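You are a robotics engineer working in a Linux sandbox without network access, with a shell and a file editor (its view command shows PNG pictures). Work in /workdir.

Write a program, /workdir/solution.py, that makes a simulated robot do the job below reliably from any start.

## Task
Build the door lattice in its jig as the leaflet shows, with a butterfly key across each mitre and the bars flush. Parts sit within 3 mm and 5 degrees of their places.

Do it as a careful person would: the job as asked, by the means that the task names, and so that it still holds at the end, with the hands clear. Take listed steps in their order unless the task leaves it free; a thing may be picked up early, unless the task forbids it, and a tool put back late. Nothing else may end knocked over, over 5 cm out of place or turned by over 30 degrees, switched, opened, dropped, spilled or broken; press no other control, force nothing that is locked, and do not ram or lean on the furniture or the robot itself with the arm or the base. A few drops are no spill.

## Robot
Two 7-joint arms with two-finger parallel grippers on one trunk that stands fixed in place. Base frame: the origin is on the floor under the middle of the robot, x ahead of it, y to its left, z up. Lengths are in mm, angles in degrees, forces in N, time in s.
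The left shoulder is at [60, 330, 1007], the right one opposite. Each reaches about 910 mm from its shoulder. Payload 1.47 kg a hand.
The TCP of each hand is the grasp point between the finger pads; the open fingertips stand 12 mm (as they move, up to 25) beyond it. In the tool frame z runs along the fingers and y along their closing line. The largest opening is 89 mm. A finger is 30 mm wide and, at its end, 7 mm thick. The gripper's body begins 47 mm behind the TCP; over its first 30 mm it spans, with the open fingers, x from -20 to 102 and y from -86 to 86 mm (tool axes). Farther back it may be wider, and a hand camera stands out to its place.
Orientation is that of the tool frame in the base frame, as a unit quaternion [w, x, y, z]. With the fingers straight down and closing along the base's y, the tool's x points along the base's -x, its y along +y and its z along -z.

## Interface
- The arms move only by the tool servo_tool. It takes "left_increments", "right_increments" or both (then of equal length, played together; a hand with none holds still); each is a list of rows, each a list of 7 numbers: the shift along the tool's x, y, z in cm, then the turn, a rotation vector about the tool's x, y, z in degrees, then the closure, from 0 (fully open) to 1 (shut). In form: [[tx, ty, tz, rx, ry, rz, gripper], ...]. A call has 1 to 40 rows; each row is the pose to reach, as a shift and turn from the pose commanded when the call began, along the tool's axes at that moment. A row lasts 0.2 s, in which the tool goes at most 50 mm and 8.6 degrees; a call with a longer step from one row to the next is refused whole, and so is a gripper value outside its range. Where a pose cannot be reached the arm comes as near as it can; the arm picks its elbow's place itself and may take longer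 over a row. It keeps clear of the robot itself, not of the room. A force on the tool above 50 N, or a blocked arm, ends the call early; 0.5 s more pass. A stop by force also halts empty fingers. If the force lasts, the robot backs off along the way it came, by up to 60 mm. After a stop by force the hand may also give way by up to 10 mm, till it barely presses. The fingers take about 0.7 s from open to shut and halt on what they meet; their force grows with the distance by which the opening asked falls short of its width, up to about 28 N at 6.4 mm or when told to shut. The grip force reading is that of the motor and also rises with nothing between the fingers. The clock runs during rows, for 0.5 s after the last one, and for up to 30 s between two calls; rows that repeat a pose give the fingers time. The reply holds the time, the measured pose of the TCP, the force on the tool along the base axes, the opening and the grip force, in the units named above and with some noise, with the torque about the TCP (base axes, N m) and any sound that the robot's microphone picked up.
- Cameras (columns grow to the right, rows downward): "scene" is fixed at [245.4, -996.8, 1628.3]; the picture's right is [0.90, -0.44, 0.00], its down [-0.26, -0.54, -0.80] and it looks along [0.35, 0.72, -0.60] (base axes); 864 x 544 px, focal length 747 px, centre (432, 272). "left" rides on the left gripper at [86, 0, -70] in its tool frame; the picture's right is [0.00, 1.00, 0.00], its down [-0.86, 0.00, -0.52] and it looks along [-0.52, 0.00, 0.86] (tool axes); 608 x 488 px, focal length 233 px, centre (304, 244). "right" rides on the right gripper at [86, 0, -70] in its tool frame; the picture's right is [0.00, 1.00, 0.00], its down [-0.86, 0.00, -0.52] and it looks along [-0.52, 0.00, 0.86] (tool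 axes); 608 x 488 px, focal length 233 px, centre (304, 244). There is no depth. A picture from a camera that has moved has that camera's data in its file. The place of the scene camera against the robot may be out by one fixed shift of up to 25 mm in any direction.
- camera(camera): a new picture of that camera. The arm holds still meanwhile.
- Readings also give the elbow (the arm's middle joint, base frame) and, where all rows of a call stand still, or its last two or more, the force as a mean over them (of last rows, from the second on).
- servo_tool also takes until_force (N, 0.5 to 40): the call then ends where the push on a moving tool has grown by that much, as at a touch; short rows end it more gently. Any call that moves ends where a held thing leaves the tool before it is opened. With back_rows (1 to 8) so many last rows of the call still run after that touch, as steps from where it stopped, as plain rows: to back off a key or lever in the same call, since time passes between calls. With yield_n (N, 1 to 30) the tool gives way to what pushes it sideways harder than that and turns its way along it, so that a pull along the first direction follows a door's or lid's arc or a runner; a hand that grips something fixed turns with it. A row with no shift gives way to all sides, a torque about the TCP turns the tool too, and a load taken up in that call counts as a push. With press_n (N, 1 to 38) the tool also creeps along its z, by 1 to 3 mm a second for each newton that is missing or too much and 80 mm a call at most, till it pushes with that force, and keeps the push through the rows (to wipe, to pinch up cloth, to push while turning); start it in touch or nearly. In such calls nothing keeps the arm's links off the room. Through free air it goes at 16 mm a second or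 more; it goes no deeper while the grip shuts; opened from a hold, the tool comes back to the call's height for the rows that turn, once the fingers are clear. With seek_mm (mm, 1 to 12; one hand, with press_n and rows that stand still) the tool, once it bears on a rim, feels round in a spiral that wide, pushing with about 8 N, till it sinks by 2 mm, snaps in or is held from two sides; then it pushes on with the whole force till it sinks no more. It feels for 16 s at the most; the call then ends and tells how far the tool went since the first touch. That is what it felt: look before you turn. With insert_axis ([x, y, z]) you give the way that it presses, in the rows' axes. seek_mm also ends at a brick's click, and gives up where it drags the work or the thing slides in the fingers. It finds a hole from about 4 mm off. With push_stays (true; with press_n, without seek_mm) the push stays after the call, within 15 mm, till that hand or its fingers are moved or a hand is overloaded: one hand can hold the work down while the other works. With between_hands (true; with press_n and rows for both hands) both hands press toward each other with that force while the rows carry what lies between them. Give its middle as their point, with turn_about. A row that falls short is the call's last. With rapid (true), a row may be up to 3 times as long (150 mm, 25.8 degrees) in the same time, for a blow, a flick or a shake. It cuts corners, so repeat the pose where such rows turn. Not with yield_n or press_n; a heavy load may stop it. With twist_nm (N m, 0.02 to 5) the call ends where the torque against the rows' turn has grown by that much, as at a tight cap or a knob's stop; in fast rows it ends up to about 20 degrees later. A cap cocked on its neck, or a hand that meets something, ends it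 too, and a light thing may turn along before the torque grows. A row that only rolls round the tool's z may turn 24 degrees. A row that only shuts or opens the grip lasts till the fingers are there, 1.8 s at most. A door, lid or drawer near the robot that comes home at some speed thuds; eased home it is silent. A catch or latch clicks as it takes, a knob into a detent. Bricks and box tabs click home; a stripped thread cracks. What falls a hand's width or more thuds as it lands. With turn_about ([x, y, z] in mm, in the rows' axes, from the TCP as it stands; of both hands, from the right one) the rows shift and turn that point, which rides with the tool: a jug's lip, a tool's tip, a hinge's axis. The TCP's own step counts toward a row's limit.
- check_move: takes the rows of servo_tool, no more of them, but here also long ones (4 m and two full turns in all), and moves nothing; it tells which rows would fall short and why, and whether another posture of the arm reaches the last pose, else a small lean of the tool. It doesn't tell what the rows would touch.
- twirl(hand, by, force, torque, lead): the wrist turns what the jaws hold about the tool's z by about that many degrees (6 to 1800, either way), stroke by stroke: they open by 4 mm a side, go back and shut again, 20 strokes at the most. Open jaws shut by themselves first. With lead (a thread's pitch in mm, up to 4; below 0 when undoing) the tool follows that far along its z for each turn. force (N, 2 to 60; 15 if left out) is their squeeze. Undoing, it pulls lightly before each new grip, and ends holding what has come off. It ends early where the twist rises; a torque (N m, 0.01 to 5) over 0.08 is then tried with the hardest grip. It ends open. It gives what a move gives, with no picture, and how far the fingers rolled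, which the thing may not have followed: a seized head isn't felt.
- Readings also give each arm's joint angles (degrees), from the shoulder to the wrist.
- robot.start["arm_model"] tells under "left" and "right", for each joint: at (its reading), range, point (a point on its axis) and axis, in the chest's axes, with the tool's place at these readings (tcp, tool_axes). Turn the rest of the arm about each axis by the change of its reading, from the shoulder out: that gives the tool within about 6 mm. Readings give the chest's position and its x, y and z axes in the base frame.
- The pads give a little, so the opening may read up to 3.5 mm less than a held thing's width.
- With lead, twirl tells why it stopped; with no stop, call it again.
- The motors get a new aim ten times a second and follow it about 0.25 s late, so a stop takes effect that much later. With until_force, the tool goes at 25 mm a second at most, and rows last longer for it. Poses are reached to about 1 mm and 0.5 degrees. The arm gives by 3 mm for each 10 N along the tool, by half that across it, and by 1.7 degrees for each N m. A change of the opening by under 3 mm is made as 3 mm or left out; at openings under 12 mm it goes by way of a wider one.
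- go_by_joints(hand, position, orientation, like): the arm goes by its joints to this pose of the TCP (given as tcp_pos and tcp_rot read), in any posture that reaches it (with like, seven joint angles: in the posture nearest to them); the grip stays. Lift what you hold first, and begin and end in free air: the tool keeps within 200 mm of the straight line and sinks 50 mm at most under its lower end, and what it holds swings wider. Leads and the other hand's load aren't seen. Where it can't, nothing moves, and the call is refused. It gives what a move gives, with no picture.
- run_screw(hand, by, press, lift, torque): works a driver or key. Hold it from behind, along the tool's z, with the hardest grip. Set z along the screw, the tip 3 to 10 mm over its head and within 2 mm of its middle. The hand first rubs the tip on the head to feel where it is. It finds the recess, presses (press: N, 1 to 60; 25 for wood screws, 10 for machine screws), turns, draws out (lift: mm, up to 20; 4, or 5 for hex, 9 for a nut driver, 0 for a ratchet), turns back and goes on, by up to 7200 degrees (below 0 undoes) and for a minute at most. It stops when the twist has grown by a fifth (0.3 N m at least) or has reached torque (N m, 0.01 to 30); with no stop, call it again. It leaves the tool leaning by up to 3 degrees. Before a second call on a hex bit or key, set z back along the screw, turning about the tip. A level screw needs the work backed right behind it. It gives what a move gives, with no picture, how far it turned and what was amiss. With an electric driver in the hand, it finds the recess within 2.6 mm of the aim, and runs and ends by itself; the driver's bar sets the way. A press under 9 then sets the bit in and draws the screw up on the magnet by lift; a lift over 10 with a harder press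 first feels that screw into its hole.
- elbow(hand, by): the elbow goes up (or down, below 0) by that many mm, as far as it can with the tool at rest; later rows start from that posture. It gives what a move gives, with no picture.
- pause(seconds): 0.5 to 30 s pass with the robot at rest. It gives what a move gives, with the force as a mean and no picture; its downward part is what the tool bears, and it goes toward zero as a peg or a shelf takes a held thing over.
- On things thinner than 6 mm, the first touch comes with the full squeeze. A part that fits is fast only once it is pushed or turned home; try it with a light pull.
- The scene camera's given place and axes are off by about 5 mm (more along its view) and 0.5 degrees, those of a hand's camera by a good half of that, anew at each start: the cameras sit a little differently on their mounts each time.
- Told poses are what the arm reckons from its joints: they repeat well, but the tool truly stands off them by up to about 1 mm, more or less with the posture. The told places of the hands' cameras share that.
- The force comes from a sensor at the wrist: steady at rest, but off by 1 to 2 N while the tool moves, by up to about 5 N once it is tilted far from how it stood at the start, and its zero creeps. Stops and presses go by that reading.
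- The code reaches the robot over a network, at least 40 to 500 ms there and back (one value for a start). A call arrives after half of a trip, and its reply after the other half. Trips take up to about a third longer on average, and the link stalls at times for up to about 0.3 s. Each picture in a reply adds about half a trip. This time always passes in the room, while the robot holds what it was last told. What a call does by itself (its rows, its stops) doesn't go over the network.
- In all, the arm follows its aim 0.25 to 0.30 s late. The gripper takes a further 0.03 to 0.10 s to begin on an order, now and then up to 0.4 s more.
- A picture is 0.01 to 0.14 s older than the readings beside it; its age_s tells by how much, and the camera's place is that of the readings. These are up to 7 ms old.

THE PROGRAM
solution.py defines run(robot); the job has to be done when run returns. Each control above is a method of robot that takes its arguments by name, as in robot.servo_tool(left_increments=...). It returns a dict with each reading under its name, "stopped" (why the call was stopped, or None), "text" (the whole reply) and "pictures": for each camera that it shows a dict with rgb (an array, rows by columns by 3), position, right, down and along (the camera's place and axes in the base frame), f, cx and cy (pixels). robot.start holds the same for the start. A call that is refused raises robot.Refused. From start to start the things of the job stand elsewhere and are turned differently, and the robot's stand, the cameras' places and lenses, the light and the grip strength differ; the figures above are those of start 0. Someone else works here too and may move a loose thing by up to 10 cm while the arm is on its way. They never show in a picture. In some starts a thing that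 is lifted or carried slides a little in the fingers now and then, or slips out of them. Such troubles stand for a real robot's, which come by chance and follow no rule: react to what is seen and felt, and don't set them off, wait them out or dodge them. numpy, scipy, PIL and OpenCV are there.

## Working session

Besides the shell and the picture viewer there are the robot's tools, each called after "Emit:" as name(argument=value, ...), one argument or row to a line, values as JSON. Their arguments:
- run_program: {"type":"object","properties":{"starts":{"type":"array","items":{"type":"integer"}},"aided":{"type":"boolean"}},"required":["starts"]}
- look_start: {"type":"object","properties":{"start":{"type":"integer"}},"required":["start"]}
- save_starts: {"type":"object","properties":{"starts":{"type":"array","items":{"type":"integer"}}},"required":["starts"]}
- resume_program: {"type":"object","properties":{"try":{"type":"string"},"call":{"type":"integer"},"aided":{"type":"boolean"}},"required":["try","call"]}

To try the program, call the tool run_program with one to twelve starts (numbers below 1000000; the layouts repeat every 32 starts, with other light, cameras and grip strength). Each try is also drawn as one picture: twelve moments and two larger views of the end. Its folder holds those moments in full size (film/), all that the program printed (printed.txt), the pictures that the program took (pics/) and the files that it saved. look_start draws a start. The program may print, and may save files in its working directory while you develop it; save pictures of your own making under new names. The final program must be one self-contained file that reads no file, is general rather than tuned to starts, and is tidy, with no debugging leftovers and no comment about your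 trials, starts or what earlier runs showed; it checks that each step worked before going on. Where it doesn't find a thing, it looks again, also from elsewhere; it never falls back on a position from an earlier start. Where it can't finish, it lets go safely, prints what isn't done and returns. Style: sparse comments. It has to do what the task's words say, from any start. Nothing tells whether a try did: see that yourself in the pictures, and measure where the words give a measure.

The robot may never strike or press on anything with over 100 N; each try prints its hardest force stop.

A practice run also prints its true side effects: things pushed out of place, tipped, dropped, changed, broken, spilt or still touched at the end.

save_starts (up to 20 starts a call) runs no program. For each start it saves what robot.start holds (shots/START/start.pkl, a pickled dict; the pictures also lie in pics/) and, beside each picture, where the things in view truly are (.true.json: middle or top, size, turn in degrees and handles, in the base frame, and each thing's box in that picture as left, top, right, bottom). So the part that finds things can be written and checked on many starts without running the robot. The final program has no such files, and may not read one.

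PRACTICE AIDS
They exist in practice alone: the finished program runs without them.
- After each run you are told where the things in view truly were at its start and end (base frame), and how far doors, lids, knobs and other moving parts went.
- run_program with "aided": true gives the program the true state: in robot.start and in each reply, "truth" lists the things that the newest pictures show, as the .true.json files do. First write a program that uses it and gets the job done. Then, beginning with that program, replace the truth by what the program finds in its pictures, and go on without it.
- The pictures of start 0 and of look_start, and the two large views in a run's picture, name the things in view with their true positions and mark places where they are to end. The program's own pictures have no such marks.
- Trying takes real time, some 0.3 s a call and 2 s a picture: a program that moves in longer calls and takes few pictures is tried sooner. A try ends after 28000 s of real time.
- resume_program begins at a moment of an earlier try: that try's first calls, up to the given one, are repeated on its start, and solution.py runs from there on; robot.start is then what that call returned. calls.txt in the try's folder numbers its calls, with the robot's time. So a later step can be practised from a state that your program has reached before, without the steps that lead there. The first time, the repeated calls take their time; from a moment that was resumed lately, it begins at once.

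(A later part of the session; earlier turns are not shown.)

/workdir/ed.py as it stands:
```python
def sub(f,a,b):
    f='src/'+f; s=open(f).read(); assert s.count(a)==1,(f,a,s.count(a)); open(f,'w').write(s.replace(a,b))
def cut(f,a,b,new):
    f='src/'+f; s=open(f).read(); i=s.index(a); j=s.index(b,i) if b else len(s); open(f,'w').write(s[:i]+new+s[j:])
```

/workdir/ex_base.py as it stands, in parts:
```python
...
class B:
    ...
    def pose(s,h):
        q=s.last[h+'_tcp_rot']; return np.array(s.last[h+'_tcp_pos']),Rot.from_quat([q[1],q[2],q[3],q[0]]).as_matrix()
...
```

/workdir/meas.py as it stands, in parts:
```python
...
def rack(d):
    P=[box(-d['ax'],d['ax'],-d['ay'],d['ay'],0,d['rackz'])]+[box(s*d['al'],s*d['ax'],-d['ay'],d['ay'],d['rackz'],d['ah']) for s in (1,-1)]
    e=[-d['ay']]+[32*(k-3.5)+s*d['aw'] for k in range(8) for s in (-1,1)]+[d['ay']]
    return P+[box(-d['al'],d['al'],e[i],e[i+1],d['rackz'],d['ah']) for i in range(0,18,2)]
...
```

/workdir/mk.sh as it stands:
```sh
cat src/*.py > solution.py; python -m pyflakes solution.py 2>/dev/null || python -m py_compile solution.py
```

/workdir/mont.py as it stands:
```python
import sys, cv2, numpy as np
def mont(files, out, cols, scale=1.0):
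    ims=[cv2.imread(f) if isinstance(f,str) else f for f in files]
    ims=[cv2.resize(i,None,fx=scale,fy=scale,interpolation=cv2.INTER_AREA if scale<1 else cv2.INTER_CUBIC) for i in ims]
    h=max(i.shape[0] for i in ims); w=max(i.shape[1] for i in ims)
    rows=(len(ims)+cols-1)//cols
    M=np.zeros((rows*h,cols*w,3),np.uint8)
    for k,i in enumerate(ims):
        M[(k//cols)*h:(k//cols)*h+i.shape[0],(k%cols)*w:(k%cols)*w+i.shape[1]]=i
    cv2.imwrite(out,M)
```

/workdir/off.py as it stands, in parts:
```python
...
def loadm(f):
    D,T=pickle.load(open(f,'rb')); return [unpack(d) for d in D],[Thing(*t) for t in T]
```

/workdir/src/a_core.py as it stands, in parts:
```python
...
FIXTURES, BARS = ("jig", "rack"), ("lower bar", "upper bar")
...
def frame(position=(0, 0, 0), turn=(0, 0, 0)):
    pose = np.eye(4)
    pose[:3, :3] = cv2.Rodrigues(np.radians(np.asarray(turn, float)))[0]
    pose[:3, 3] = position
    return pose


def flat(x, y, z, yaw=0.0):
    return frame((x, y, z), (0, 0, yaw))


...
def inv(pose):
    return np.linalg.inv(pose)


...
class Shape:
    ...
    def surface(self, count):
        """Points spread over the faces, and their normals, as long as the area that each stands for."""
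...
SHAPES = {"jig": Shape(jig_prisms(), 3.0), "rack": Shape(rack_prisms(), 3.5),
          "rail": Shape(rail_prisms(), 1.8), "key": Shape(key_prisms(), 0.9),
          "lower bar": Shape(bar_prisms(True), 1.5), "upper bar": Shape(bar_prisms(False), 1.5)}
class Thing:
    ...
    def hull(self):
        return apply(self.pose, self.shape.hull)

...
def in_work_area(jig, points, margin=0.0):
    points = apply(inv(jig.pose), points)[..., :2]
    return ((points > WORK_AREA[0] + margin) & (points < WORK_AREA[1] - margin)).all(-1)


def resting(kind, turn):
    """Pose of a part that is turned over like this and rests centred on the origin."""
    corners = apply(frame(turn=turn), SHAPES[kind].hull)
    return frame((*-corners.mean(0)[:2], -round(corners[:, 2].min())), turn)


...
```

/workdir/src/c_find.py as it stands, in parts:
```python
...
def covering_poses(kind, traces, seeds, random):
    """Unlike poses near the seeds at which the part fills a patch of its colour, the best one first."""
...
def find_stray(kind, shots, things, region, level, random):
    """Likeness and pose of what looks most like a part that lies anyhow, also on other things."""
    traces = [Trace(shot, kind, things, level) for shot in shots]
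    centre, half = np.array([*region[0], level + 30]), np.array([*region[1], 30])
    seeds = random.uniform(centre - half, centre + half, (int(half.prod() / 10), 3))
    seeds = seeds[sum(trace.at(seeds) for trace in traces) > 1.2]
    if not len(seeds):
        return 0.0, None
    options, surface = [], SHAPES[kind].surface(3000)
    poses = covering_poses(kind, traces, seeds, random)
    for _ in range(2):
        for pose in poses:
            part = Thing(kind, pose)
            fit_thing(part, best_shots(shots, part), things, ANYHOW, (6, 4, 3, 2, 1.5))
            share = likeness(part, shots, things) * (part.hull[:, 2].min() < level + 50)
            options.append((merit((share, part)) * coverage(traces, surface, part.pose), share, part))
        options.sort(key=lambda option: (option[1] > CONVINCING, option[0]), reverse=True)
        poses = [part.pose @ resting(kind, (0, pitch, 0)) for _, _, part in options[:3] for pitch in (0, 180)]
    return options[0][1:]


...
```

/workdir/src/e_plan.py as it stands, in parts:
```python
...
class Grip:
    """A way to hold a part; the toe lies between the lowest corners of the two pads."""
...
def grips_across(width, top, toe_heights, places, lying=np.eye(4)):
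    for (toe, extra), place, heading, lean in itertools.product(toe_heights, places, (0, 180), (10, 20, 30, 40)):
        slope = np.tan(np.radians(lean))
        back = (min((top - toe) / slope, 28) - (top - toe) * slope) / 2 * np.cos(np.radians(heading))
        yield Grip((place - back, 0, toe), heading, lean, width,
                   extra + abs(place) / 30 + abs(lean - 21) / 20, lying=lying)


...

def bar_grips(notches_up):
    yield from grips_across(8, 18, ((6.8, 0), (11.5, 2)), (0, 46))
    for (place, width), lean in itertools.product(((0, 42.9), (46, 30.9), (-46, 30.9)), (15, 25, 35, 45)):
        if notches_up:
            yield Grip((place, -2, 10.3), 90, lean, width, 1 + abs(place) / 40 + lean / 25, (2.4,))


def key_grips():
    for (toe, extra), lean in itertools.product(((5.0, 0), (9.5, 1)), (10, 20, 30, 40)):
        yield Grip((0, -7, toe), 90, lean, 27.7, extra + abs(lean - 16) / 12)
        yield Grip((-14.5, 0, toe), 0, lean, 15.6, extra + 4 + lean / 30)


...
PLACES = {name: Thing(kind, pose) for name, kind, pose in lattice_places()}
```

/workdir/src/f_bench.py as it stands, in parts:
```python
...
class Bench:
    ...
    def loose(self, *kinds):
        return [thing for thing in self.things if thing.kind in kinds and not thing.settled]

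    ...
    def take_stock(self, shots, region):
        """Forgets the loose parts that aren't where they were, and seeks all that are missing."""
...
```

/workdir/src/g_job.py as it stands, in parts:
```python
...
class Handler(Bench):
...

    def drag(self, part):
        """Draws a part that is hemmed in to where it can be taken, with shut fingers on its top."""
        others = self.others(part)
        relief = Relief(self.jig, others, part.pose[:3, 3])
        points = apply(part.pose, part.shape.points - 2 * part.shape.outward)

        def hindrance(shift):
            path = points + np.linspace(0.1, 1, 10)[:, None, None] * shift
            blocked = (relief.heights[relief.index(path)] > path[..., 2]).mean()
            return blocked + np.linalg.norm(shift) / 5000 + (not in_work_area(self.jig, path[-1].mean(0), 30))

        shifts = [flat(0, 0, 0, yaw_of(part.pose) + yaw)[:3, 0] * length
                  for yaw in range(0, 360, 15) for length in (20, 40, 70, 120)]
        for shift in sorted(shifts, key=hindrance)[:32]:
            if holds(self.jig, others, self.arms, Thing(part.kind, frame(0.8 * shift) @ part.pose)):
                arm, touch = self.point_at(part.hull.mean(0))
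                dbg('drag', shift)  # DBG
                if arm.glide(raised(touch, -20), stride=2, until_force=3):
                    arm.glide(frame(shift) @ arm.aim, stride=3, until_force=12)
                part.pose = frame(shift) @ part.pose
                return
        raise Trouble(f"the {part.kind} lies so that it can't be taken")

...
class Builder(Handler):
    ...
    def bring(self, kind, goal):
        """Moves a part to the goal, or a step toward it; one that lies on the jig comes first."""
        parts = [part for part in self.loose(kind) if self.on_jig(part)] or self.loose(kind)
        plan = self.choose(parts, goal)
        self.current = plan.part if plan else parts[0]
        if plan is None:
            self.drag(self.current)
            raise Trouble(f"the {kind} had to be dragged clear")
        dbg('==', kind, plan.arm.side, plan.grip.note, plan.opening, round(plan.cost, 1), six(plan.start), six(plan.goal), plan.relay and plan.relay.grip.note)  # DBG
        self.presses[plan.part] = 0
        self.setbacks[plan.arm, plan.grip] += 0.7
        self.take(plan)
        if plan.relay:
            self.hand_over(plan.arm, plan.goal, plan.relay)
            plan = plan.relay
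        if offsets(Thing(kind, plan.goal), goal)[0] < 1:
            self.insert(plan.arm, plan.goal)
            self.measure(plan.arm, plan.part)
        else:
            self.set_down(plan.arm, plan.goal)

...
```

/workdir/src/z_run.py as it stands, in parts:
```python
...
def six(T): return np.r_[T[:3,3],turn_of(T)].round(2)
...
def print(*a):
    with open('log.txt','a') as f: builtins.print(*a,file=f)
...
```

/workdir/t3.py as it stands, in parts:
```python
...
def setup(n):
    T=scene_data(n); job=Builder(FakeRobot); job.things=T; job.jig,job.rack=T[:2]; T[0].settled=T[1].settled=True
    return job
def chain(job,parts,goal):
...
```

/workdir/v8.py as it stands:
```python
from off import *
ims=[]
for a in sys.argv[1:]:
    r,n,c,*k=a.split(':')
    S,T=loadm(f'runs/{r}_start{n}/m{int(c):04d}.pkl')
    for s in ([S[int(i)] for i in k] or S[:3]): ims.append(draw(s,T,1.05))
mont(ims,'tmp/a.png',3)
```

View /workdir/tmp/a.png

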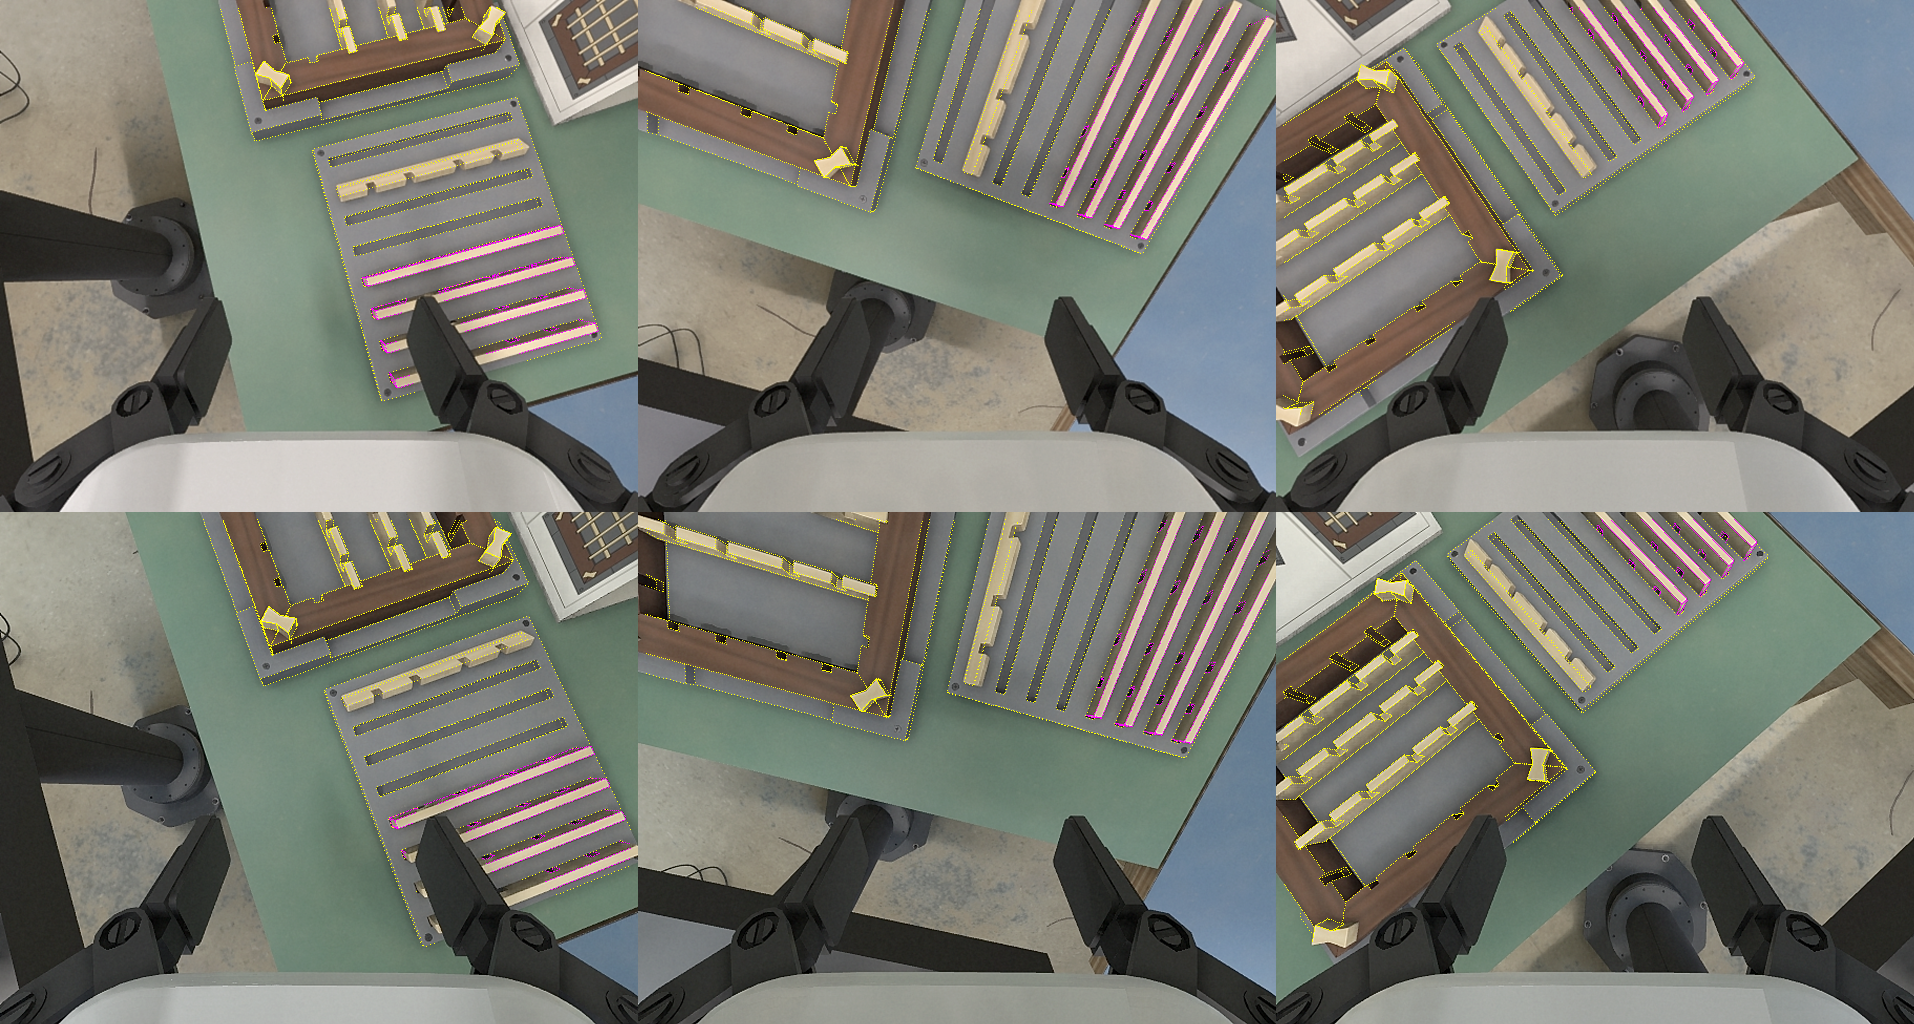

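```bash
cd /workdir; cat t17.py; cat > tmp/e.py <<'E'
from ed import *
cut('e_plan.py','def bar_grips','def key_grips','''def bar_grips(notches_up):
    yield from grips_across(8, 18, ((6.8, 0), (11.5, 2)), (0, 46))
    comb_up = resting("upper bar", (0 if notches_up else 180, 0, 0))
    for place, width in ((0, 42.9), (46, 30.9), (-46, 30.9)):
        for lean in (15, 25, 35, 45) if notches_up else ():
            yield Grip((place, -2, 10.3), 90, lean, width, 1 + abs(place) / 40 + lean / 25, (2.4,))
        # A bar that leans in a slot of the rack leaves room only in its notches, from the side.
        for depth, height, lean in ((1.5, 10.3, 92), (1, 11.6, 106), (0, 12.7, 123)):
            yield Grip((place, depth, height), 90, lean, width, 5 + abs(place) / 20 - depth, (2.4,), comb_up)


''')
sub('g_job.py','''    def drag(self, part):
        """Draws a part that is hemmed in to where it can be taken, with shut fingers on its top."""''','''    def drag(self, part, count):
        """Draws a part that is hemmed in to where it can be taken, in another way each time."""''')
sub('g_job.py','''            return blocked + np.linalg.norm(shift) / 5000 + (not in_work_area(self.jig, path[-1].mean(0), 30))
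''','''            outside = not in_work_area(self.jig, path[-1].mean(0), 30)
            return blocked + outside + np.linalg.norm(shift) / 5000 + self.random.uniform(0, 0.1 * count)
''')
sub('g_job.py','''            self.drag(self.current)
''','''            self.setbacks["drag"] += 1
            self.drag(self.current, self.setbacks["drag"] - 1)
''')
E
PYTHONPATH=. python tmp/e.py; cat t3.py
```

```text
from off import *
for a in sys.argv[1:]:
    r,n,c,kind=a.split(':'); kind={'k':'key','r':'rail','l':'lower bar','u':'upper bar'}[kind]
    S,T=loadm(f'runs/{r}_start{n}/m{int(c):04d}.pkl'); level=T[0].pose[2,3]; random=np.random.default_rng(0)
    traces=[Trace(s,kind,T,level) for s in S]
    centre, half = np.array([*T[0].pose[:2,3], level + 30]), np.array([260,400, 30])
    seeds = random.uniform(centre - half, centre + half, (int(half.prod() / 10), 3))
    seeds = seeds[sum(trace.at(seeds) for trace in traces) > 1.2]
    surface=SHAPES[kind].surface(3000); ims=[]; R=[]
    for pose in covering_poses(kind,traces,seeds,random):
        part=Thing(kind,pose); fit_thing(part,best_shots(S,part),T,ANYHOW,(6,4,3,2,1.5)); sh=likeness(part,S,T)
        print(a,round(sh,2),part.note,round(coverage(traces,surface,part.pose)),part.hull.mean(0).round(),part.pose[2,:3],pose[2,:3],part.plain); R.append((sh,part))
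    part=max(R,key=lambda o:o[0])[1]
    mont([draw(s,T+[part],1.05) for s in S],'tmp/a.png',3)
from off import *
def setup(n):
    T=scene_data(n); job=Builder(FakeRobot); job.things=T; job.jig,job.rack=T[:2]; T[0].settled=T[1].settled=True
    return job
def chain(job,parts,goal):
    out=[]
    for k in range(5):
        b=job.choose(parts,goal)
        if not b: out.append('NONE'); break
        o=f'{b.arm.side[0].upper()}{b.grip.width:.0f}/{b.grip.note[2]}:{b.cost:.0f}'
        if b.relay: o+=f'~{six(b.goal)[3:].round()}{b.relay.grip.width:.0f}/{b.relay.grip.note[2]}'; b=b.relay
        b.part.pose=b.goal; fin=offsets(b.part,goal)[0]<1
        out.append(o+('' if fin else f'>>{six(inv(job.jig.pose)@b.goal)[[0,1]].round()}'))
        if fin: b.part.settled=True; break
    else: out.append('LOOP')
    return ' '.join(out)
if __name__=='__main__':
  for n in map(int,sys.argv[1:]):
    job=setup(n); t=time.time()
    print(n,job.jig.pose[:2,3].round(),*[chain(job,job.loose(p.kind),job.jig.pose@p.pose) for p in PLACES.values()],f'{time.time()-t:.0f}s',flush=True)
```

```bash
cd /workdir; cat > t23.py <<'E'
from t3 import *
# a bar leaning in its slot, either way, with or without neighbours
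for n in map(int,sys.argv[1:]):
  for kind in BARS:
    for which in (0,3):
      for roll in (59,-59,121,-121):
        job=setup(n); bars=sorted(job.loose(kind),key=lambda t:-t.pose[1,3]); b=bars[which]
        places=list(PLACES.values()); upto=11 if kind=='lower bar' else 15
        for p in places[:upto]:
            t=[q for q in job.loose(p.kind) if q is not b][0]; t.pose=job.jig.pose@p.pose; t.settled=True
        base=flat(*b.pose[:3,3]); s=np.sign(roll)
        b.pose=base@frame((0,4.17*s,3.6),(59*s,0,0))@resting(kind,(180*(abs(roll)>90),0,0))
        t=time.time(); print(n,kind,which,roll,chain(job,[b],job.jig.pose@places[upto].pose),f'{time.time()-t:.0f}s',flush=True)
E
export OMP_NUM_THREADS=1; python t23.py 13 6 > tmp/o1 & python t23.py 15 29 > tmp/o2; wait; cat tmp/o1 tmp/o2
```

```text
13 lower bar 0 59 NONE 0s
13 lower bar 0 -59 R43/92:111>>[-194.  -75.] R18/20:9~[-54.  31. -54.]8/20>>[-185. -175.] L8/20:2 11s
13 lower bar 0 121 NONE 0s
13 lower bar 0 -121 NONE 0s
13 lower bar 3 59 R43/92:112>>[-194.  -75.] R18/20:9~[-54.  31. -54.]8/20>>[-185. -175.] L8/20:2 11s
13 lower bar 3 -59 R43/92:111>>[-194.  -75.] R18/20:9~[-54.  31. -54.]8/20>>[-185. -175.] L8/20:2 11s
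13 lower bar 3 121 R43/123:113>>[-194.   25.] R18/20:9~[-54.  31. -54.]8/20>>[-185. -175.] L8/20:2 11s
13 lower bar 3 -121 NONE 0s
13 upper bar 0 59 R43/123:113>>[-176.   25.] R18/20:9~[  18.  -31. -117.]8/20>>[-185. -175.] L8/20:2 11s
13 upper bar 0 -59 R43/123:113>>[-176.   25.] R18/20:9~[  18.  -31. -117.]8/20>>[-185. -175.] L8/20:2 11s
13 upper bar 0 121 R43/92:112>>[-176.  -75.] R18/20:9~[  18.  -31. -117.]8/20>>[-185. -175.] L8/20:2 12s
13 upper bar 0 -121 R43/92:111>>[-176.  -75.] R18/20:9~[  18.  -31. -117.]8/20>>[-185. -175.] L8/20:2 12s
13 upper bar 3 59 R43/123:113>>[-176.   25.] R18/20:9~[  18.  -31. -117.]8/20>>[-185. -175.] L8/20:2 11s
13 upper bar 3 -59 R43/123:113>>[-176.   25.] R18/20:9~[  18.  -31. -117.]8/20>>[-185. -175.] L8/20:2 11s
13 upper bar 3 121 R43/92:111>>[-176.  -75.] R18/20:9~[  18.  -31. -117.]8/20>>[-185. -175.] L8/20:2 11s
13 upper bar 3 -121 R43/92:111>>[-176.  -75.] R18/20:9~[  18.  -31. -117.]8/20>>[-185. -175.] L8/20:2 11s
6 lower bar 0 59 R31/92:114>>[-194.   75.] L18/20:9~[ -36.   62. -107.]8/20>>[-185.  175.] R8/20:2 12s
6 lower bar 0 -59 R31/45:11>>[-185.  175.] R8/20:2 2s
6 lower bar 0 121 R43/123:114>>[-194.  175.] R18/20:9~[-54.  31. -54.]8/20>>[-185.   75.] R8/20:2 11s
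6 lower bar 0 -121 R43/123:114>>[-194.  175.] R18/20:9~[-54.  31. -54.]8/20>>[-185.   75.] R8/20:2 11s
6 lower bar 3 59 R43/92:112>>[-194.   75.] L18/20:9~[ -36.   62. -107.]8/20>>[-185.  175.] R8/20:2 11s
6 lower bar 3 -59 R43/92:113>>[-194.   75.] L18/20:9~[ -36.   62. -107.]8/20>>[-185.  175.] R8/20:2 11s
6 lower bar 3 121 R43/123:114>>[-194.  175.] R18/20:9~[-54.  31. -54.]8/20>>[-185.   75.] R8/20:2 11s
6 lower bar 3 -121 NONE 0s
6 upper bar 0 59 R43/123:114>>[-176.  175.] R18/20:9~[  18.  -31. -117.]8/20>>[-185.   75.] R8/20:2 11s
6 upper bar 0 -59 R43/123:114>>[-176.  175.] R18/20:9~[  18.  -31. -117.]8/20>>[-185.   75.] R8/20:2 10s
6 upper bar 0 121 R43/92:112>>[-176.   75.] L18/20:9~[ 27. -16. -59.]8/20>>[-185.  175.] R8/20:2 10s
6 upper bar 0 -121 R31/92:114>>[-176.   75.] L18/20:9~[ 27. -16. -59.]8/20>>[-185.  175.] R8/20:2 10s
6 upper bar 3 59 R43/123:115>>[-176.  175.] R18/20:9~[  18.  -31. -117.]8/20>>[-185.   75.] R8/20:2 11s
6 upper bar 3 -59 R43/123:115>>[-176.  175.] R18/20:9~[  18.  -31. -117.]8/20>>[-185.   75.] R8/20:2 12s
6 upper bar 3 121 R43/92:112>>[-176.   75.] L18/20:9~[ 27. -16. -59.]8/20>>[-185.  175.] R8/20:2 11s
6 upper bar 3 -121 R31/92:116>>[-176.   75.] L18/20:9~[ 27. -16. -59.]8/20>>[-185.  175.] R8/20:2 10s
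15 lower bar 0 59 L31/45:7 0s
15 lower bar 0 -59 R31/45:10>>[-170.  125.] R8/20:2 1s
15 lower bar 0 121 R31/123:115>>[-194.  125.] R18/20:9~[-54.  31. -54.]8/20>>[-170.  -75.] L8/20:2 11s
15 lower bar 0 -121 L31/123:114>>[-194.  -75.] L18/20:8~[ -36.   62. -107.]8/20>>[-170.   25.] L8/20:2 11s
15 lower bar 3 59 R43/92:111>>[-194.  -75.] L18/20:8~[ -36.   62. -107.]8/20>>[-170.   25.] L8/20:2 11s
15 lower bar 3 -59 R43/92:111>>[-194.  -75.] L18/20:8~[ -36.   62. -107.]8/20>>[-170.   25.] L8/20:2 12s
15 lower bar 3 121 R43/123:113>>[-194.  125.] R18/20:9~[-54.  31. -54.]8/20>>[-170.  -75.] L8/20:2 11s
15 lower bar 3 -121 NONE 0s
15 upper bar 0 59 R43/123:113>>[-176.  125.] L18/20:8~[ 27. -16. -59.]8/20>>[-170.   25.] R8/20:1 11s
15 upper bar 0 -59 R43/123:113>>[-176.  125.] L18/20:8~[ 27. -16. -59.]8/20>>[-170.   25.] R8/20:1 11s
15 upper bar 0 121 R43/92:111>>[-176.  -75.] L18/20:8~[-18. -31. 117.]8/20>>[-170.   25.] R8/20:1 12s
15 upper bar 0 -121 R43/92:111>>[-176.  -75.] L18/20:8~[ 27. -16. -59.]8/20>>[-170.   25.] R8/20:1 11s
15 upper bar 3 59 R43/123:113>>[-176.  125.] L18/20:8~[ 27. -16. -59.]8/20>>[-170.   25.] R8/20:1 11s
15 upper bar 3 -59 R43/123:113>>[-176.  125.] L18/20:8~[ 27. -16. -59.]8/20>>[-170.   25.] R8/20:1 11s
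15 upper bar 3 121 R43/92:111>>[-176.  -75.] L18/20:8~[-18. -31. 117.]8/20>>[-170.   25.] R8/20:1 11s
15 upper bar 3 -121 R43/92:111>>[-176.  -75.] L18/20:8~[ 27. -16. -59.]8/20>>[-170.   25.] R8/20:1 11s
29 lower bar 0 59 L43/106:112>>[-194. -125.] R18/20:9~[-54.  31. -54.]8/20>>[-185. -225.] L8/20:2 12s
29 lower bar 0 -59 R43/106:112>>[-194. -125.] R18/20:9~[-54.  31. -54.]8/20>>[-185. -225.] L8/20:2 11s
29 lower bar 0 121 NONE 0s
29 lower bar 0 -121 NONE 0s
29 lower bar 3 59 R43/45:5 0s
29 lower bar 3 -59 R43/45:5 0s
29 lower bar 3 121 R43/123:112>>[-194.  -25.] R18/20:9~[-54.  31. -54.]8/20>>[-185. -225.] L8/20:2 12s
29 lower bar 3 -121 R43/123:113>>[-194.  -25.] R18/20:9~[-54.  31. -54.]8/20>>[-185. -225.] L8/20:2 12s
29 upper bar 0 59 R43/123:115>>[-176.  -25.] R18/20:9~[  18.  -31. -117.]8/20>>[-185. -225.] L8/20:2 11s
29 upper bar 0 -59 R43/123:115>>[-176.  -25.] R18/20:9~[  18.  -31. -117.]8/20>>[-185. -225.] L8/20:2 11s
29 upper bar 0 121 R31/92:115>>[-176. -125.] R18/20:9~[  18.  -31. -117.]8/20>>[-185. -225.] L8/20:2 11s
29 upper bar 0 -121 R43/92:112>>[-176. -125.] R18/20:9~[  18.  -31. -117.]8/20>>[-185. -225.] L8/20:2 10s
29 upper bar 3 59 R43/123:114>>[-176.  -25.] R18/20:9~[  18.  -31. -117.]8/20>>[-185. -225.] L8/20:2 11s
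29 upper bar 3 -59 R43/123:114>>[-176.  -25.] R18/20:9~[  18.  -31. -117.]8/20>>[-185. -225.] L8/20:2 11s
29 upper bar 3 121 R31/92:114>>[-176. -125.] R18/20:9~[  18.  -31. -117.]8/20>>[-185. -225.] L8/20:2 12s
29 upper bar 3 -121 R43/92:112>>[-176. -125.] R18/20:9~[  18.  -31. -117.]8/20>>[-185. -225.] L8/20:2 12s
```

```bash
cd /workdir; python - <<'E'
from t3 import *
job=setup(13)
for t in job.things:
    if t.kind in ('jig','rack','lower bar'): print(t.kind,six(t.pose))
for r,n,c in (('031',109,448),('031',107,387)):
    S,T=loadm(f'runs/{r}_start{n}/m{c:04d}.pkl')
    job=Builder(FakeRobot); job.things=T; job.jig,job.rack=T[:2]
    job.take_stock(S,(job.rack.pose[:2,3],(260,260)))
    print(chain(job,job.loose('lower bar'),job.jig.pose@PLACES['lower bar 4'].pose))
E
sed -n '/##### lower bar 2/,/^339/p' runs/031_start109/log.txt | cut -c1-200; python v8.py 031:109:339 031:109:354
```

```text
jig [671.04  79.9  739.43   0.     0.     0.01]
rack [ 696.22 -224.75  739.22   -0.     -0.      0.  ]
lower bar [ 695.82 -145.08  744.42    0.      0.      0.12]
lower bar [ 696.04 -208.89  744.38   -0.      0.      0.01]
lower bar [ 695.98 -112.92  744.41   -0.     -0.      0.02]
lower bar [693.05 -87.93 739.43  -0.    -0.    -0.58]
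anyhow lower bar 0.99 [ 694.32 -140.16  747.92   -0.02  -92.02  154.68]
R43/92:113>>[-194.  -75.] R18/20:9~[-54.  31. -54.]8/20>>[-185. -175.] L8/20:2
anyhow lower bar 1.0 [ 644.11 -208.06  748.76   58.84    0.04    0.17]
R43/92:111>>[-194.   25.] L18/20:9~[ -36.   62. -107.]8/20>>[-170.   25.] L8/20:2
317 ##### lower bar 2
317 == lower bar left (array([-2. ,  0. ,  6.8]), 0, 40, 8, array([0., 0., 0.])) 21 3.8 [ 695.17 -144.91  744.84   -0.      0.     -0.02] [696.38  79.97 751.84  -0.    -0.   -90.02] None
323 seen 1.0 [ 0.26  0.06 -0.08  0.    0.   -0.03] drift [0.36 0.06 0.24] 65.2
325 seen 1.0 [ 0.15 -0.03 -0.12 -0.    0.    0.06] drift [ 0.68  0.06 -0.07] 21.2
328 STOP stopped in row 5 (left hand): the held thing left the tool; the commanded pose is now the measured one
328 TROUBLE the lower bar slipped out of the fingers
339 inspect [ 695.59 -145.16  754.84]
```

View /workdir/tmp/a.png

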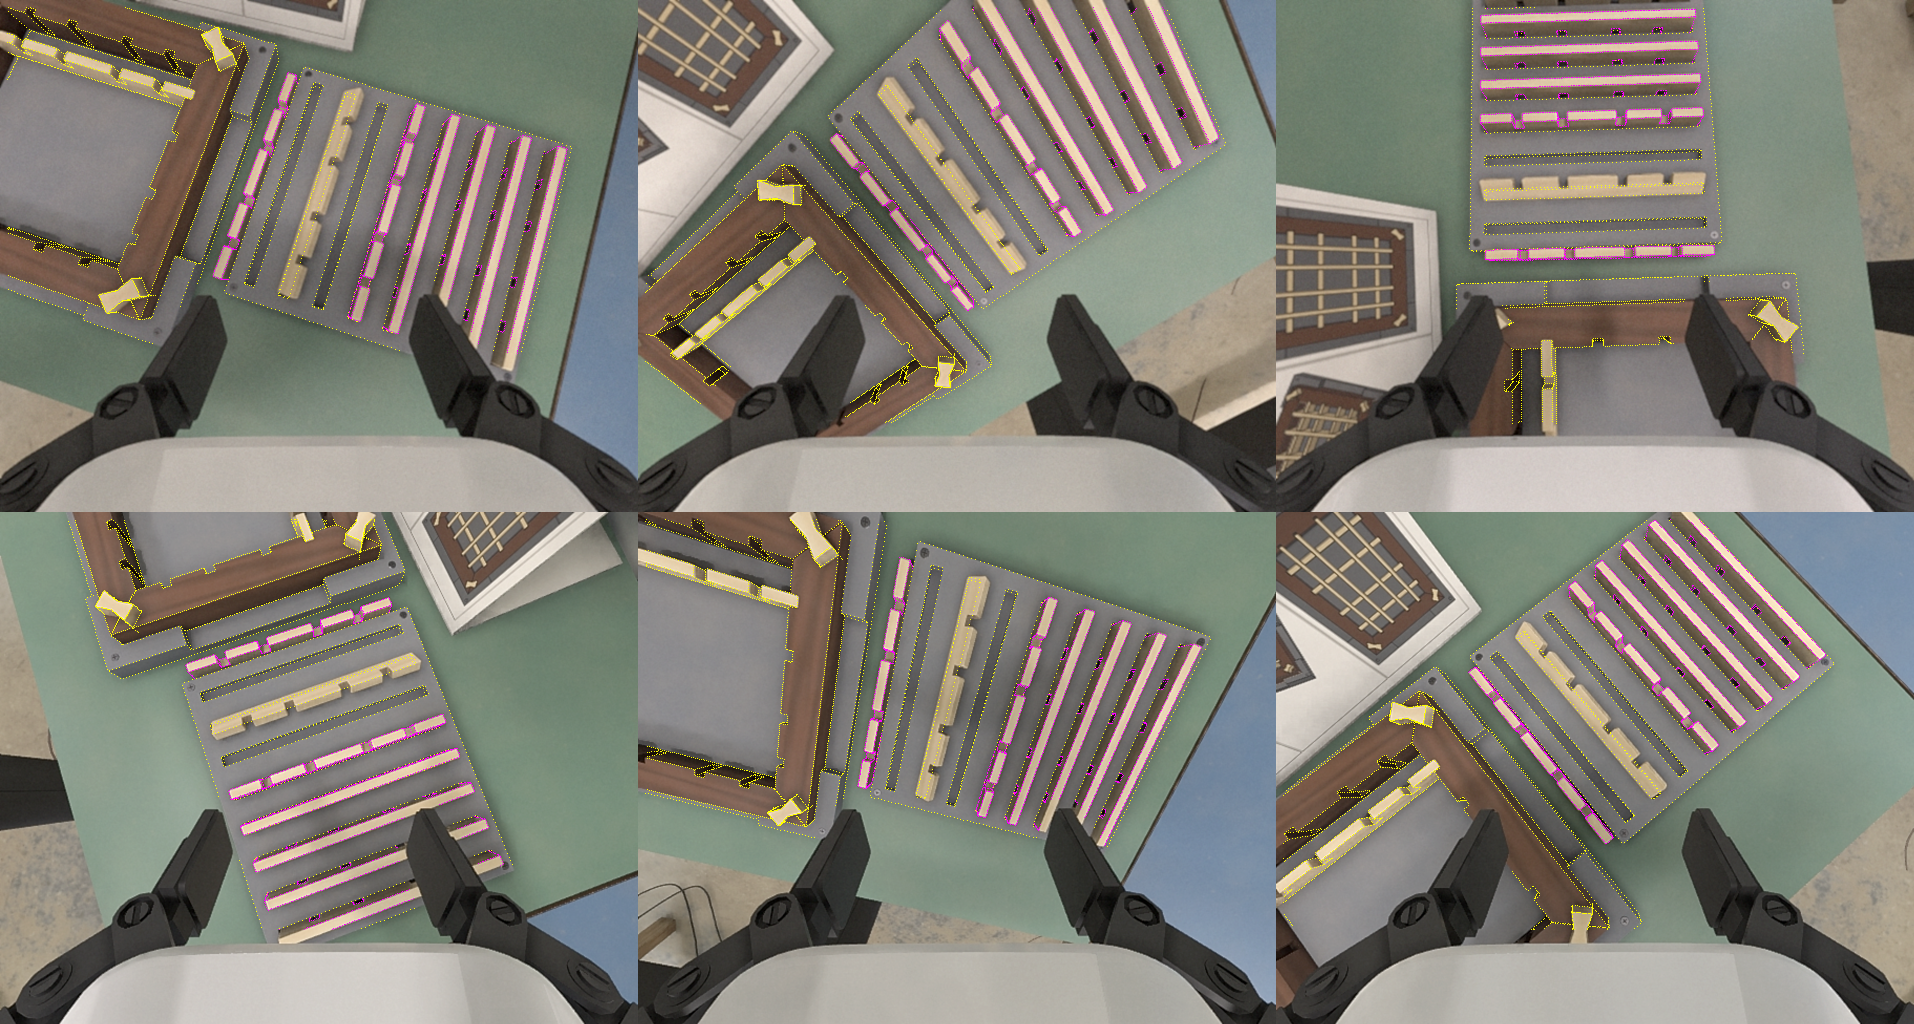

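```bash
cd /workdir; cat > t24.py <<'E'
from off import *
for a in sys.argv[1:]:
    r,n,c,kind=a.split(':'); kind={'k':'key','r':'rail','l':'lower bar','u':'upper bar'}[kind]
    S,T=loadm(f'runs/{r}_start{n}/m{int(c):04d}.pkl'); o=[]; t=time.time()
    for seed in range(4):
        sh,p=find_stray(kind,S,T,(T[0].pose[:2,3],(260,400)),T[0].pose[2,3],np.random.default_rng(seed))
        o.append(f'{sh:.2f}{p.pose[2,1:3].round(1) if p else ""}')
    print(a,*o,f'{(time.time()-t)/4:.0f}s',flush=True)
E
export OMP_NUM_THREADS=1; python t24.py 031:109:339:l 031:107:387:l & python t24.py 031:109:354:l 031:107:429:l; wait; python t17.py 031:109:339:l 031:109:354:l | cut -c1-130
```

```text
031:109:339:l 0.99[-0.9  0.5] 0.61[-0.9 -0.5] 0.99[-0.9  0.5] 0.99[-0.9  0.5] 8s
031:109:354:l 1.00[0.8 0.5] 0.00[1.  0.2] 0.00[1.  0.2] 1.00[0.8 0.5] 9s
031:107:429:l 0.99[-0.9  0.5] 0.99[-0.9  0.5] 0.99[-0.9  0.5] 0.99[-0.9  0.5] 7s
031:107:387:l 1.00[0.9 0.5] 1.00[-0.9  0.5] 1.00[0.9 0.5] 1.00[0.9 0.5] 8s
031:109:339:l 0.99 [0.95 1.   1.  ] 10035 [ 696. -148.  753.] [-0.   -0.85  0.52] [-0.01 -0.82  0.57] False
031:109:339:l 0.61 [0.6  0.53 0.64] 9206 [ 696. -148.  753.] [ 0.   -0.86 -0.51] [ 0.01 -0.82 -0.57] False
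031:109:339:l 0.0 [0.54 0.64 0.53] 9185 [ 696. -148.  753.] [0.   0.96 0.28] [-0.01  0.94  0.34] False
031:109:339:l 0.0 [0.6  0.54 0.59] 9515 [ 697. -148.  750.] [ 0.    1.   -0.05] [ 0.01  0.94 -0.34] False
031:109:354:l 1.0 [1. 1. 1.] 9579 [ 696. -148.  752.] [0.   0.85 0.53] [-0.    0.9   0.44] False
031:109:354:l 0.66 [0.6  0.61 0.69] 8796 [ 696. -148.  752.] [-0.    0.85 -0.52] [ 0.    0.9  -0.44] False
031:109:354:l 0.0 [0.45 0.46 0.48] 7856 [ 696. -149.  748.] [ 0.    0.99 -0.14] [-0.02  0.93  0.37] False
031:109:354:l 0.0 [0.56 0.46 0.4 ] 8624 [ 696. -149.  748.] [-0.    0.99  0.16] [ 0.02  0.93 -0.37] False
```

```bash
cd /workdir; cat > tmp/e.py <<'E'
from ed import *
sub('c_find.py','''    options, surface = [], SHAPES[kind].surface(3000)
    poses = covering_poses(kind, traces, seeds, random)
    for _ in range(2):
''','''    options, surface, middle = [], SHAPES[kind].surface(3000), frame(SHAPES[kind].hull.mean(0))
    poses = covering_poses(kind, traces, seeds, random)
    for rolls in ((-25, 25), (0,), ()):
''')
sub('c_find.py','''        poses = [part.pose @ resting(kind, (0, pitch, 0)) for _, _, part in options[:3] for pitch in (0, 180)]
''','''        poses = [part.pose @ middle @ frame(turn=(roll, 0, 0)) @ frame(turn=(0, pitch, 0)) @ inv(middle)
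                 for _, _, part in options[:3] for roll in rolls for pitch in (0, 180)]
''')
E
PYTHONPATH=. python tmp/e.py; export OMP_NUM_THREADS=1; python t24.py 031:109:339:l 031:114:327:k 031:113:163:r & python t24.py 031:109:354:l 031:114:460:l 030:92:170:r; wait; sh mk.sh
```

```text
031:109:339:l 0.99[0.9 0.5] 0.99[0.9 0.5] 0.99[-0.9  0.5] 0.99[-0.9  0.5] 11s
031:109:354:l 1.00[0.8 0.5] 0.00[1.  0.2] 0.00[1.  0.2] 1.00[0.8 0.5] 13s
031:114:327:k 1.00[-1.  0.] 1.00[-1.  0.] 1.00[-1.  0.] 1.00[-1.  0.] 9s
031:114:460:l 1.00[ 1.  -0.1] 1.00[ 1.  -0.1] 1.00[-1.  -0.1] 1.00[ 1.  -0.1] 11s
031:113:163:r 1.00[-0.1  1. ] 1.00[-0.1  1. ] 1.00[-0.1  1. ] 1.00[-0.1  1. ] 9s
030:92:170:r 0.99[-0.3  0.9] 0.99[-0.3  0.9] 0.99[-0.3  0.9] 0.99[-0.3  0.9] 14s
```

Emit:
run_program(
  starts=[107,109,116,117,118,119,120,121,122,123,124,125],
)

```text
start 107: the program ran to its end; ended at 876 s after 513 calls; force stops 0; side effects: none; picture: runs/032_start107/film.png
truly, at the start (base frame, mm): 
truly, at the end (base frame, mm): mitred side middle [621.0, 89.0, 759.0], turned 180.0 degrees; butterfly key middle [730.0, 88.0, 770.0], turned -45.0 degrees; mitred side middle [621.0, -129.0, 759.0], turned 0.0 degrees; butterfly key middle [512.0, -130.0, 770.0], turned -45.0 degrees; mitred side middle [730.0, -21.0, 759.0], turned 90.0 degrees; butterfly key middle [512.0, 89.0, 770.0], turned -135.0 degrees; mitred side middle [512.0, -21.0, 759.0], turned -90.0 degrees; butterfly key middle [730.0, -130.0, 770.0], turned 44.0 degrees; lattice bar middle [555.0, -21.0, 761.0], turned 90.0 degrees; lattice bar middle [595.0, -21.0, 761.0], turned 90.0 degrees; lattice bar middle [647.0, -21.0, 761.0], turned 90.0 degrees; lattice bar middle [687.0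, -21.0, 761.0], turned 90.0 degrees; lattice bar middle [621.0, 46.0, 761.0], turned 0.0 degrees; lattice bar middle [621.0, 6.0, 761.0], turned 0.0 degrees; lattice bar middle [621.0, -46.0, 761.0], turned 0.0 degrees; lattice bar middle [621.0, -87.0, 761.0], turned 0.0 degrees

start 109: the program ran to its end; ended at 902 s after 562 calls; force stops 0; side effects: none; picture: runs/032_start109/film.png
truly, at the start (base frame, mm): 
truly, at the end (base frame, mm):

start 116: the program ran to its end; ended at 1013 s after 621 calls; force stops 0; side effects: none; picture: runs/032_start116/film.png
truly, at the start (base frame, mm): 
truly, at the end (base frame, mm): mitred side middle [721.0, 189.0, 759.0], turned -180.0 degrees; butterfly key middle [831.0, 189.0, 770.0], turned -45.0 degrees; mitred side middle [612.0, 80.0, 759.0], turned -90.0 degrees; butterfly key middle [830.0, -29.0, 770.0], turned 45.0 degrees; mitred side middle [830.0, 80.0, 759.0], turned 90.0 degrees; butterfly key middle [612.0, -29.0, 770.0], turned -46.0 degrees; mitred side middle [721.0, -29.0, 759.0], turned 0.0 degrees; butterfly key middle [612.0, 189.0, 770.0], turned 44.0 degrees; lattice bar middle [748.0, 80.0, 761.0], turned -90.0 degrees; lattice bar middle [696.0, 80.0, 761.0], turned 90.0 degrees; lattice bar middle [788.0, 80.0, 761.0], turned 90.0 degrees; lattice bar middle [656.0, 80.0, 761.0], turned 90.0 degrees; lattice bar middle [722.0, 146.0, 761.0], turned 0.0 degrees; lattice bar middle [722.0, 107.0, 761.0], turned 0.0 degrees; lattice bar middle [722.0, 15.0, 761.0], turned 0.0 degrees; lattice bar middle [722.0, 54.0, 761.0], turned 0.0 degrees

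start 117: the program ran to its end; ended at 806 s after 497 calls; force stops 0; side effects: none; picture: runs/032_start117/film.png
truly, at the start (base frame, mm): 
truly, at the end (base frame, mm): mitred side middle [671.0, 89.0, 759.0], turned -180.0 degrees; butterfly key middle [781.0, -129.0, 770.0], turned 45.0 degrees; mitred side middle [671.0, -129.0, 759.0], turned 0.0 degrees; butterfly key middle [781.0, 89.0, 770.0], turned 135.0 degrees; mitred side middle [780.0, -20.0, 759.0], turned 90.0 degrees; butterfly key middle [562.0, -129.0, 770.0], turned 135.0 degrees; mitred side middle [562.0, -20.0, 759.0], turned -90.0 degrees; butterfly key middle [562.0, 89.0, 770.0], turned 44.0 degrees; lattice bar middle [606.0, -20.0, 761.0], turned 90.0 degrees; lattice bar middle [737.0, -20.0, 761.0], turned 90.0 degrees; lattice bar middle [646.0, -20.0, 761.0], turned 90.0 degrees; lattice bar middle [697.0, -20.0, 761.0], turned 90.0 degrees; lattice bar middle [672.0, 46.0, 761.0], turned 0.0 degrees; lattice bar middle [672.0, 6.0, 761.0], turned 0.0 degrees; lattice bar middle [672.0, -46.0, 761.0], turned 0.0 degrees; lattice bar middle [672.0, -86.0, 761.0], turned 0.0 degrees

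start 118: the program ran to its end; ended at 920 s after 570 calls; force stops 0; side effects: none; picture: runs/032_start118/film.png
truly, at the start (base frame, mm): 
truly, at the end (base frame, mm): mitred side middle [671.0, -29.0, 759.0], turned 0.0 degrees; butterfly key middle [780.0, -29.0, 770.0], turned -135.0 degrees; mitred side middle [562.0, 80.0, 759.0], turned -90.0 degrees; butterfly key middle [562.0, 189.0, 770.0], turned -135.0 degrees; mitred side middle [780.0, 80.0, 759.0], turned 90.0 degrees; butterfly key middle [780.0, 189.0, 770.0], turned 135.0 degrees; mitred side middle [671.0, 189.0, 759.0], turned 180.0 degrees; butterfly key middle [562.0, -29.0, 770.0], turned 134.0 degrees; lattice bar middle [737.0, 80.0, 761.0], turned -90.0 degrees; lattice bar middle [697.0, 80.0, 761.0], turned -90.0 degrees; lattice bar middle [605.0, 80.0, 761.0], turned 90.0 degrees; lattice bar middle [645.0, 80.0, 761.0], turned 90.0 degrees; lattice bar middle [671.0, 146.0, 761.0], turned 0.0 degrees; lattice bar middle [672.0, 14.0, 761.0], turned 0.0 degrees; lattice bar middle [671.0, 54.0, 761.0], turned 0.0 degrees; lattice bar middle [671.0, 106.0, 761.0], turned 0.0 degrees

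start 119: the program ran to its end; ended at 972 s after 517 calls; force stops 0; side effects: none; picture: runs/032_start119/film.png
truly, at the start (base frame, mm): 
truly, at the end (base frame, mm):

start 120: the program ran to its end; ended at 1107 s after 667 calls; force stops 0; side effects: none; picture: runs/032_start120/film.png
truly, at the start (base frame, mm): 
truly, at the end (base frame, mm): mitred side middle [721.0, 89.0, 759.0], turned 180.0 degrees; butterfly key middle [612.0, 89.0, 770.0], turned -136.0 degrees; mitred side middle [612.0, -20.0, 759.0], turned -90.0 degrees; butterfly key middle [612.0, -129.0, 770.0], turned -45.0 degrees; mitred side middle [721.0, -129.0, 759.0], turned 0.0 degrees; butterfly key middle [830.0, 89.0, 770.0], turned -45.0 degrees; mitred side middle [830.0, -20.0, 759.0], turned 90.0 degrees; butterfly key middle [830.0, -129.0, 770.0], turned -135.0 degrees; lattice bar middle [655.0, -20.0, 761.0], turned 90.0 degrees; lattice bar middle [787.0, -20.0, 761.0], turned -90.0 degrees; lattice bar middle [747.0, -20.0, 761.0], turned 90.0 degrees; lattice bar middle [695.0, -20.0, 761.0], turned 90.0 degrees; lattice bar middle [721.0, 46.0, 761.0], turned 0.0 degrees; lattice bar middle [721.0, 6.0, 761.0], turned 0.0 degrees; lattice bar middle [721.0, -46.0, 761.0], turned 0.0 degrees; lattice bar middle [721.0, -86.0, 761.0], turned 0.0 degrees

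start 121: the program ran to its end; ended at 790 s after 549 calls; force stops 0; side effects: none; picture: runs/032_start121/film.png
truly, at the start (base frame, mm): 
truly, at the end (base frame, mm): mitred side middle [730.0, 80.0, 759.0], turned 90.0 degrees; butterfly key middle [512.0, -29.0, 770.0], turned 135.0 degrees; mitred side middle [621.0, -29.0, 759.0], turned 0.0 degrees; butterfly key middle [730.0, 189.0, 770.0], turned -45.0 degrees; mitred side middle [512.0, 80.0, 759.0], turned -90.0 degrees; butterfly key middle [731.0, -30.0, 770.0], turned 45.0 degrees; mitred side middle [621.0, 189.0, 759.0], turned 180.0 degrees; butterfly key middle [512.0, 189.0, 770.0], turned 45.0 degrees; lattice bar middle [687.0, 80.0, 761.0], turned -90.0 degrees; cover bead middle [700.0, -633.0, 752.0], turned 0.0 degrees; cover bead middle [700.0, -687.0, 752.0], turned 0.0 degrees; white door board middle [721.0, 720.0, 767.0], turned -90.0 degrees

start 122: the program ran to its end; ended at 799 s after 546 calls; force stops 0; side effects: none; picture: runs/032_start122/film.png
truly, at the start (base frame, mm): 
truly, at the end (base frame, mm):

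start 123: the program ran to its end; ended at 748 s after 520 calls; force stops 0; side effects: none; picture: runs/032_start123/film.png
truly, at the start (base frame, mm): 
truly, at the end (base frame, mm): mitred side middle [730.0, 30.0, 759.0], turned 90.0 degrees; butterfly key middle [730.0, 139.0, 770.0], turned 135.0 degrees; mitred side middle [512.0, 30.0, 759.0], turned -90.0 degrees; butterfly key middle [730.0, -79.0, 770.0], turned -135.0 degrees; mitred side middle [621.0, 139.0, 759.0], turned 180.0 degrees; butterfly key middle [512.0, 139.0, 770.0], turned 45.0 degrees; mitred side middle [621.0, -79.0, 759.0], turned 0.0 degrees; butterfly key middle [511.0, -79.0, 770.0], turned -45.0 degrees; lattice bar middle [647.0, 30.0, 761.0], turned 90.0 degrees; lattice bar middle [687.0, 30.0, 761.0], turned 90.0 degrees; lattice bar middle [555.0, 30.0, 761.0], turned -90.0 degrees; lattice bar middle [595.0, 30.0, 761.0], turned 90.0 degrees; lattice bar middle [621.0, 56.0, 761.0], turned 0.0 degrees; lattice bar middle [620.0, 96.0, 761.0], turned 0.0 degrees; lattice bar middle [620.0, 4.0, 761.0], turned 0.0 degrees; lattice bar middle [620.0, -36.0, 761.0], turned 0.0 degrees

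start 124: the program ran to its end; ended at 769 s after 552 calls; force stops 0; side effects: none; picture: runs/032_start124/film.png
truly, at the start (base frame, mm): 
truly, at the end (base frame, mm): mitred side middle [721.0, -29.0, 759.0], turned 0.0 degrees; butterfly key middle [830.0, 189.0, 770.0], turned -45.0 degrees; mitred side middle [612.0, 79.0, 759.0], turned -90.0 degrees; butterfly key middle [830.0, -30.0, 770.0], turned 45.0 degrees; mitred side middle [830.0, 79.0, 759.0], turned 90.0 degrees; butterfly key middle [612.0, 189.0, 770.0], turned 45.0 degrees; mitred side middle [721.0, 189.0, 759.0], turned 180.0 degrees; butterfly key middle [612.0, -30.0, 770.0], turned 135.0 degrees; lattice bar middle [787.0, 79.0, 761.0], turned -90.0 degrees; lattice bar middle [695.0, 79.0, 761.0], turned 90.0 degrees; lattice bar middle [655.0, 79.0, 761.0], turned 90.0 degrees; lattice bar middle [747.0, 79.0, 761.0], turned -90.0 degrees; lattice bar middle [721.0, 146.0, 761.0], turned 0.0 degrees; lattice bar middle [721.0, 106.0, 761.0], turned 0.0 degrees; lattice bar middle [722.0, 13.0, 761.0], turned 0.0 degrees; lattice bar middle [722.0, 54.0, 761.0], turned 0.0 degrees

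start 125: the program ran to its end; ended at 753 s after 553 calls; force stops 0; side effects: none; picture: runs/032_start125/film.png
truly, at the start (base frame, mm): 
truly, at the end (base frame, mm): mitred side middle [721.0, 239.0, 759.0], turned 180.0 degrees; butterfly key middle [612.0, 239.0, 770.0], turned 46.0 degrees; mitred side middle [721.0, 21.0, 759.0], turned 0.0 degrees; butterfly key middle [612.0, 21.0, 770.0], turned -45.0 degrees; mitred side middle [612.0, 130.0, 759.0], turned -90.0 degrees; butterfly key middle [830.0, 21.0, 770.0], turned 45.0 degrees; mitred side middle [830.0, 130.0, 759.0], turned 90.0 degrees; butterfly key middle [830.0, 240.0, 770.0], turned 135.0 degrees; lattice bar middle [695.0, 130.0, 761.0], turned -90.0 degrees; lattice bar middle [787.0, 130.0, 761.0], turned 90.0 degrees; lattice bar middle [655.0, 130.0, 761.0], turned 90.0 degrees; lattice bar middle [747.0, 130.0, 761.0], turned -90.0 degrees; lattice bar middle [721.0, 157.0, 761.0], turned 0.0 degrees; lattice bar middle [721.0, 104.0, 761.0], turned 0.0 degrees; lattice bar middle [721.0, 64.0, 761.0], turned 0.0 degrees; lattice bar middle [721.0, 196.0, 761.0], turned -180.0 degrees
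```

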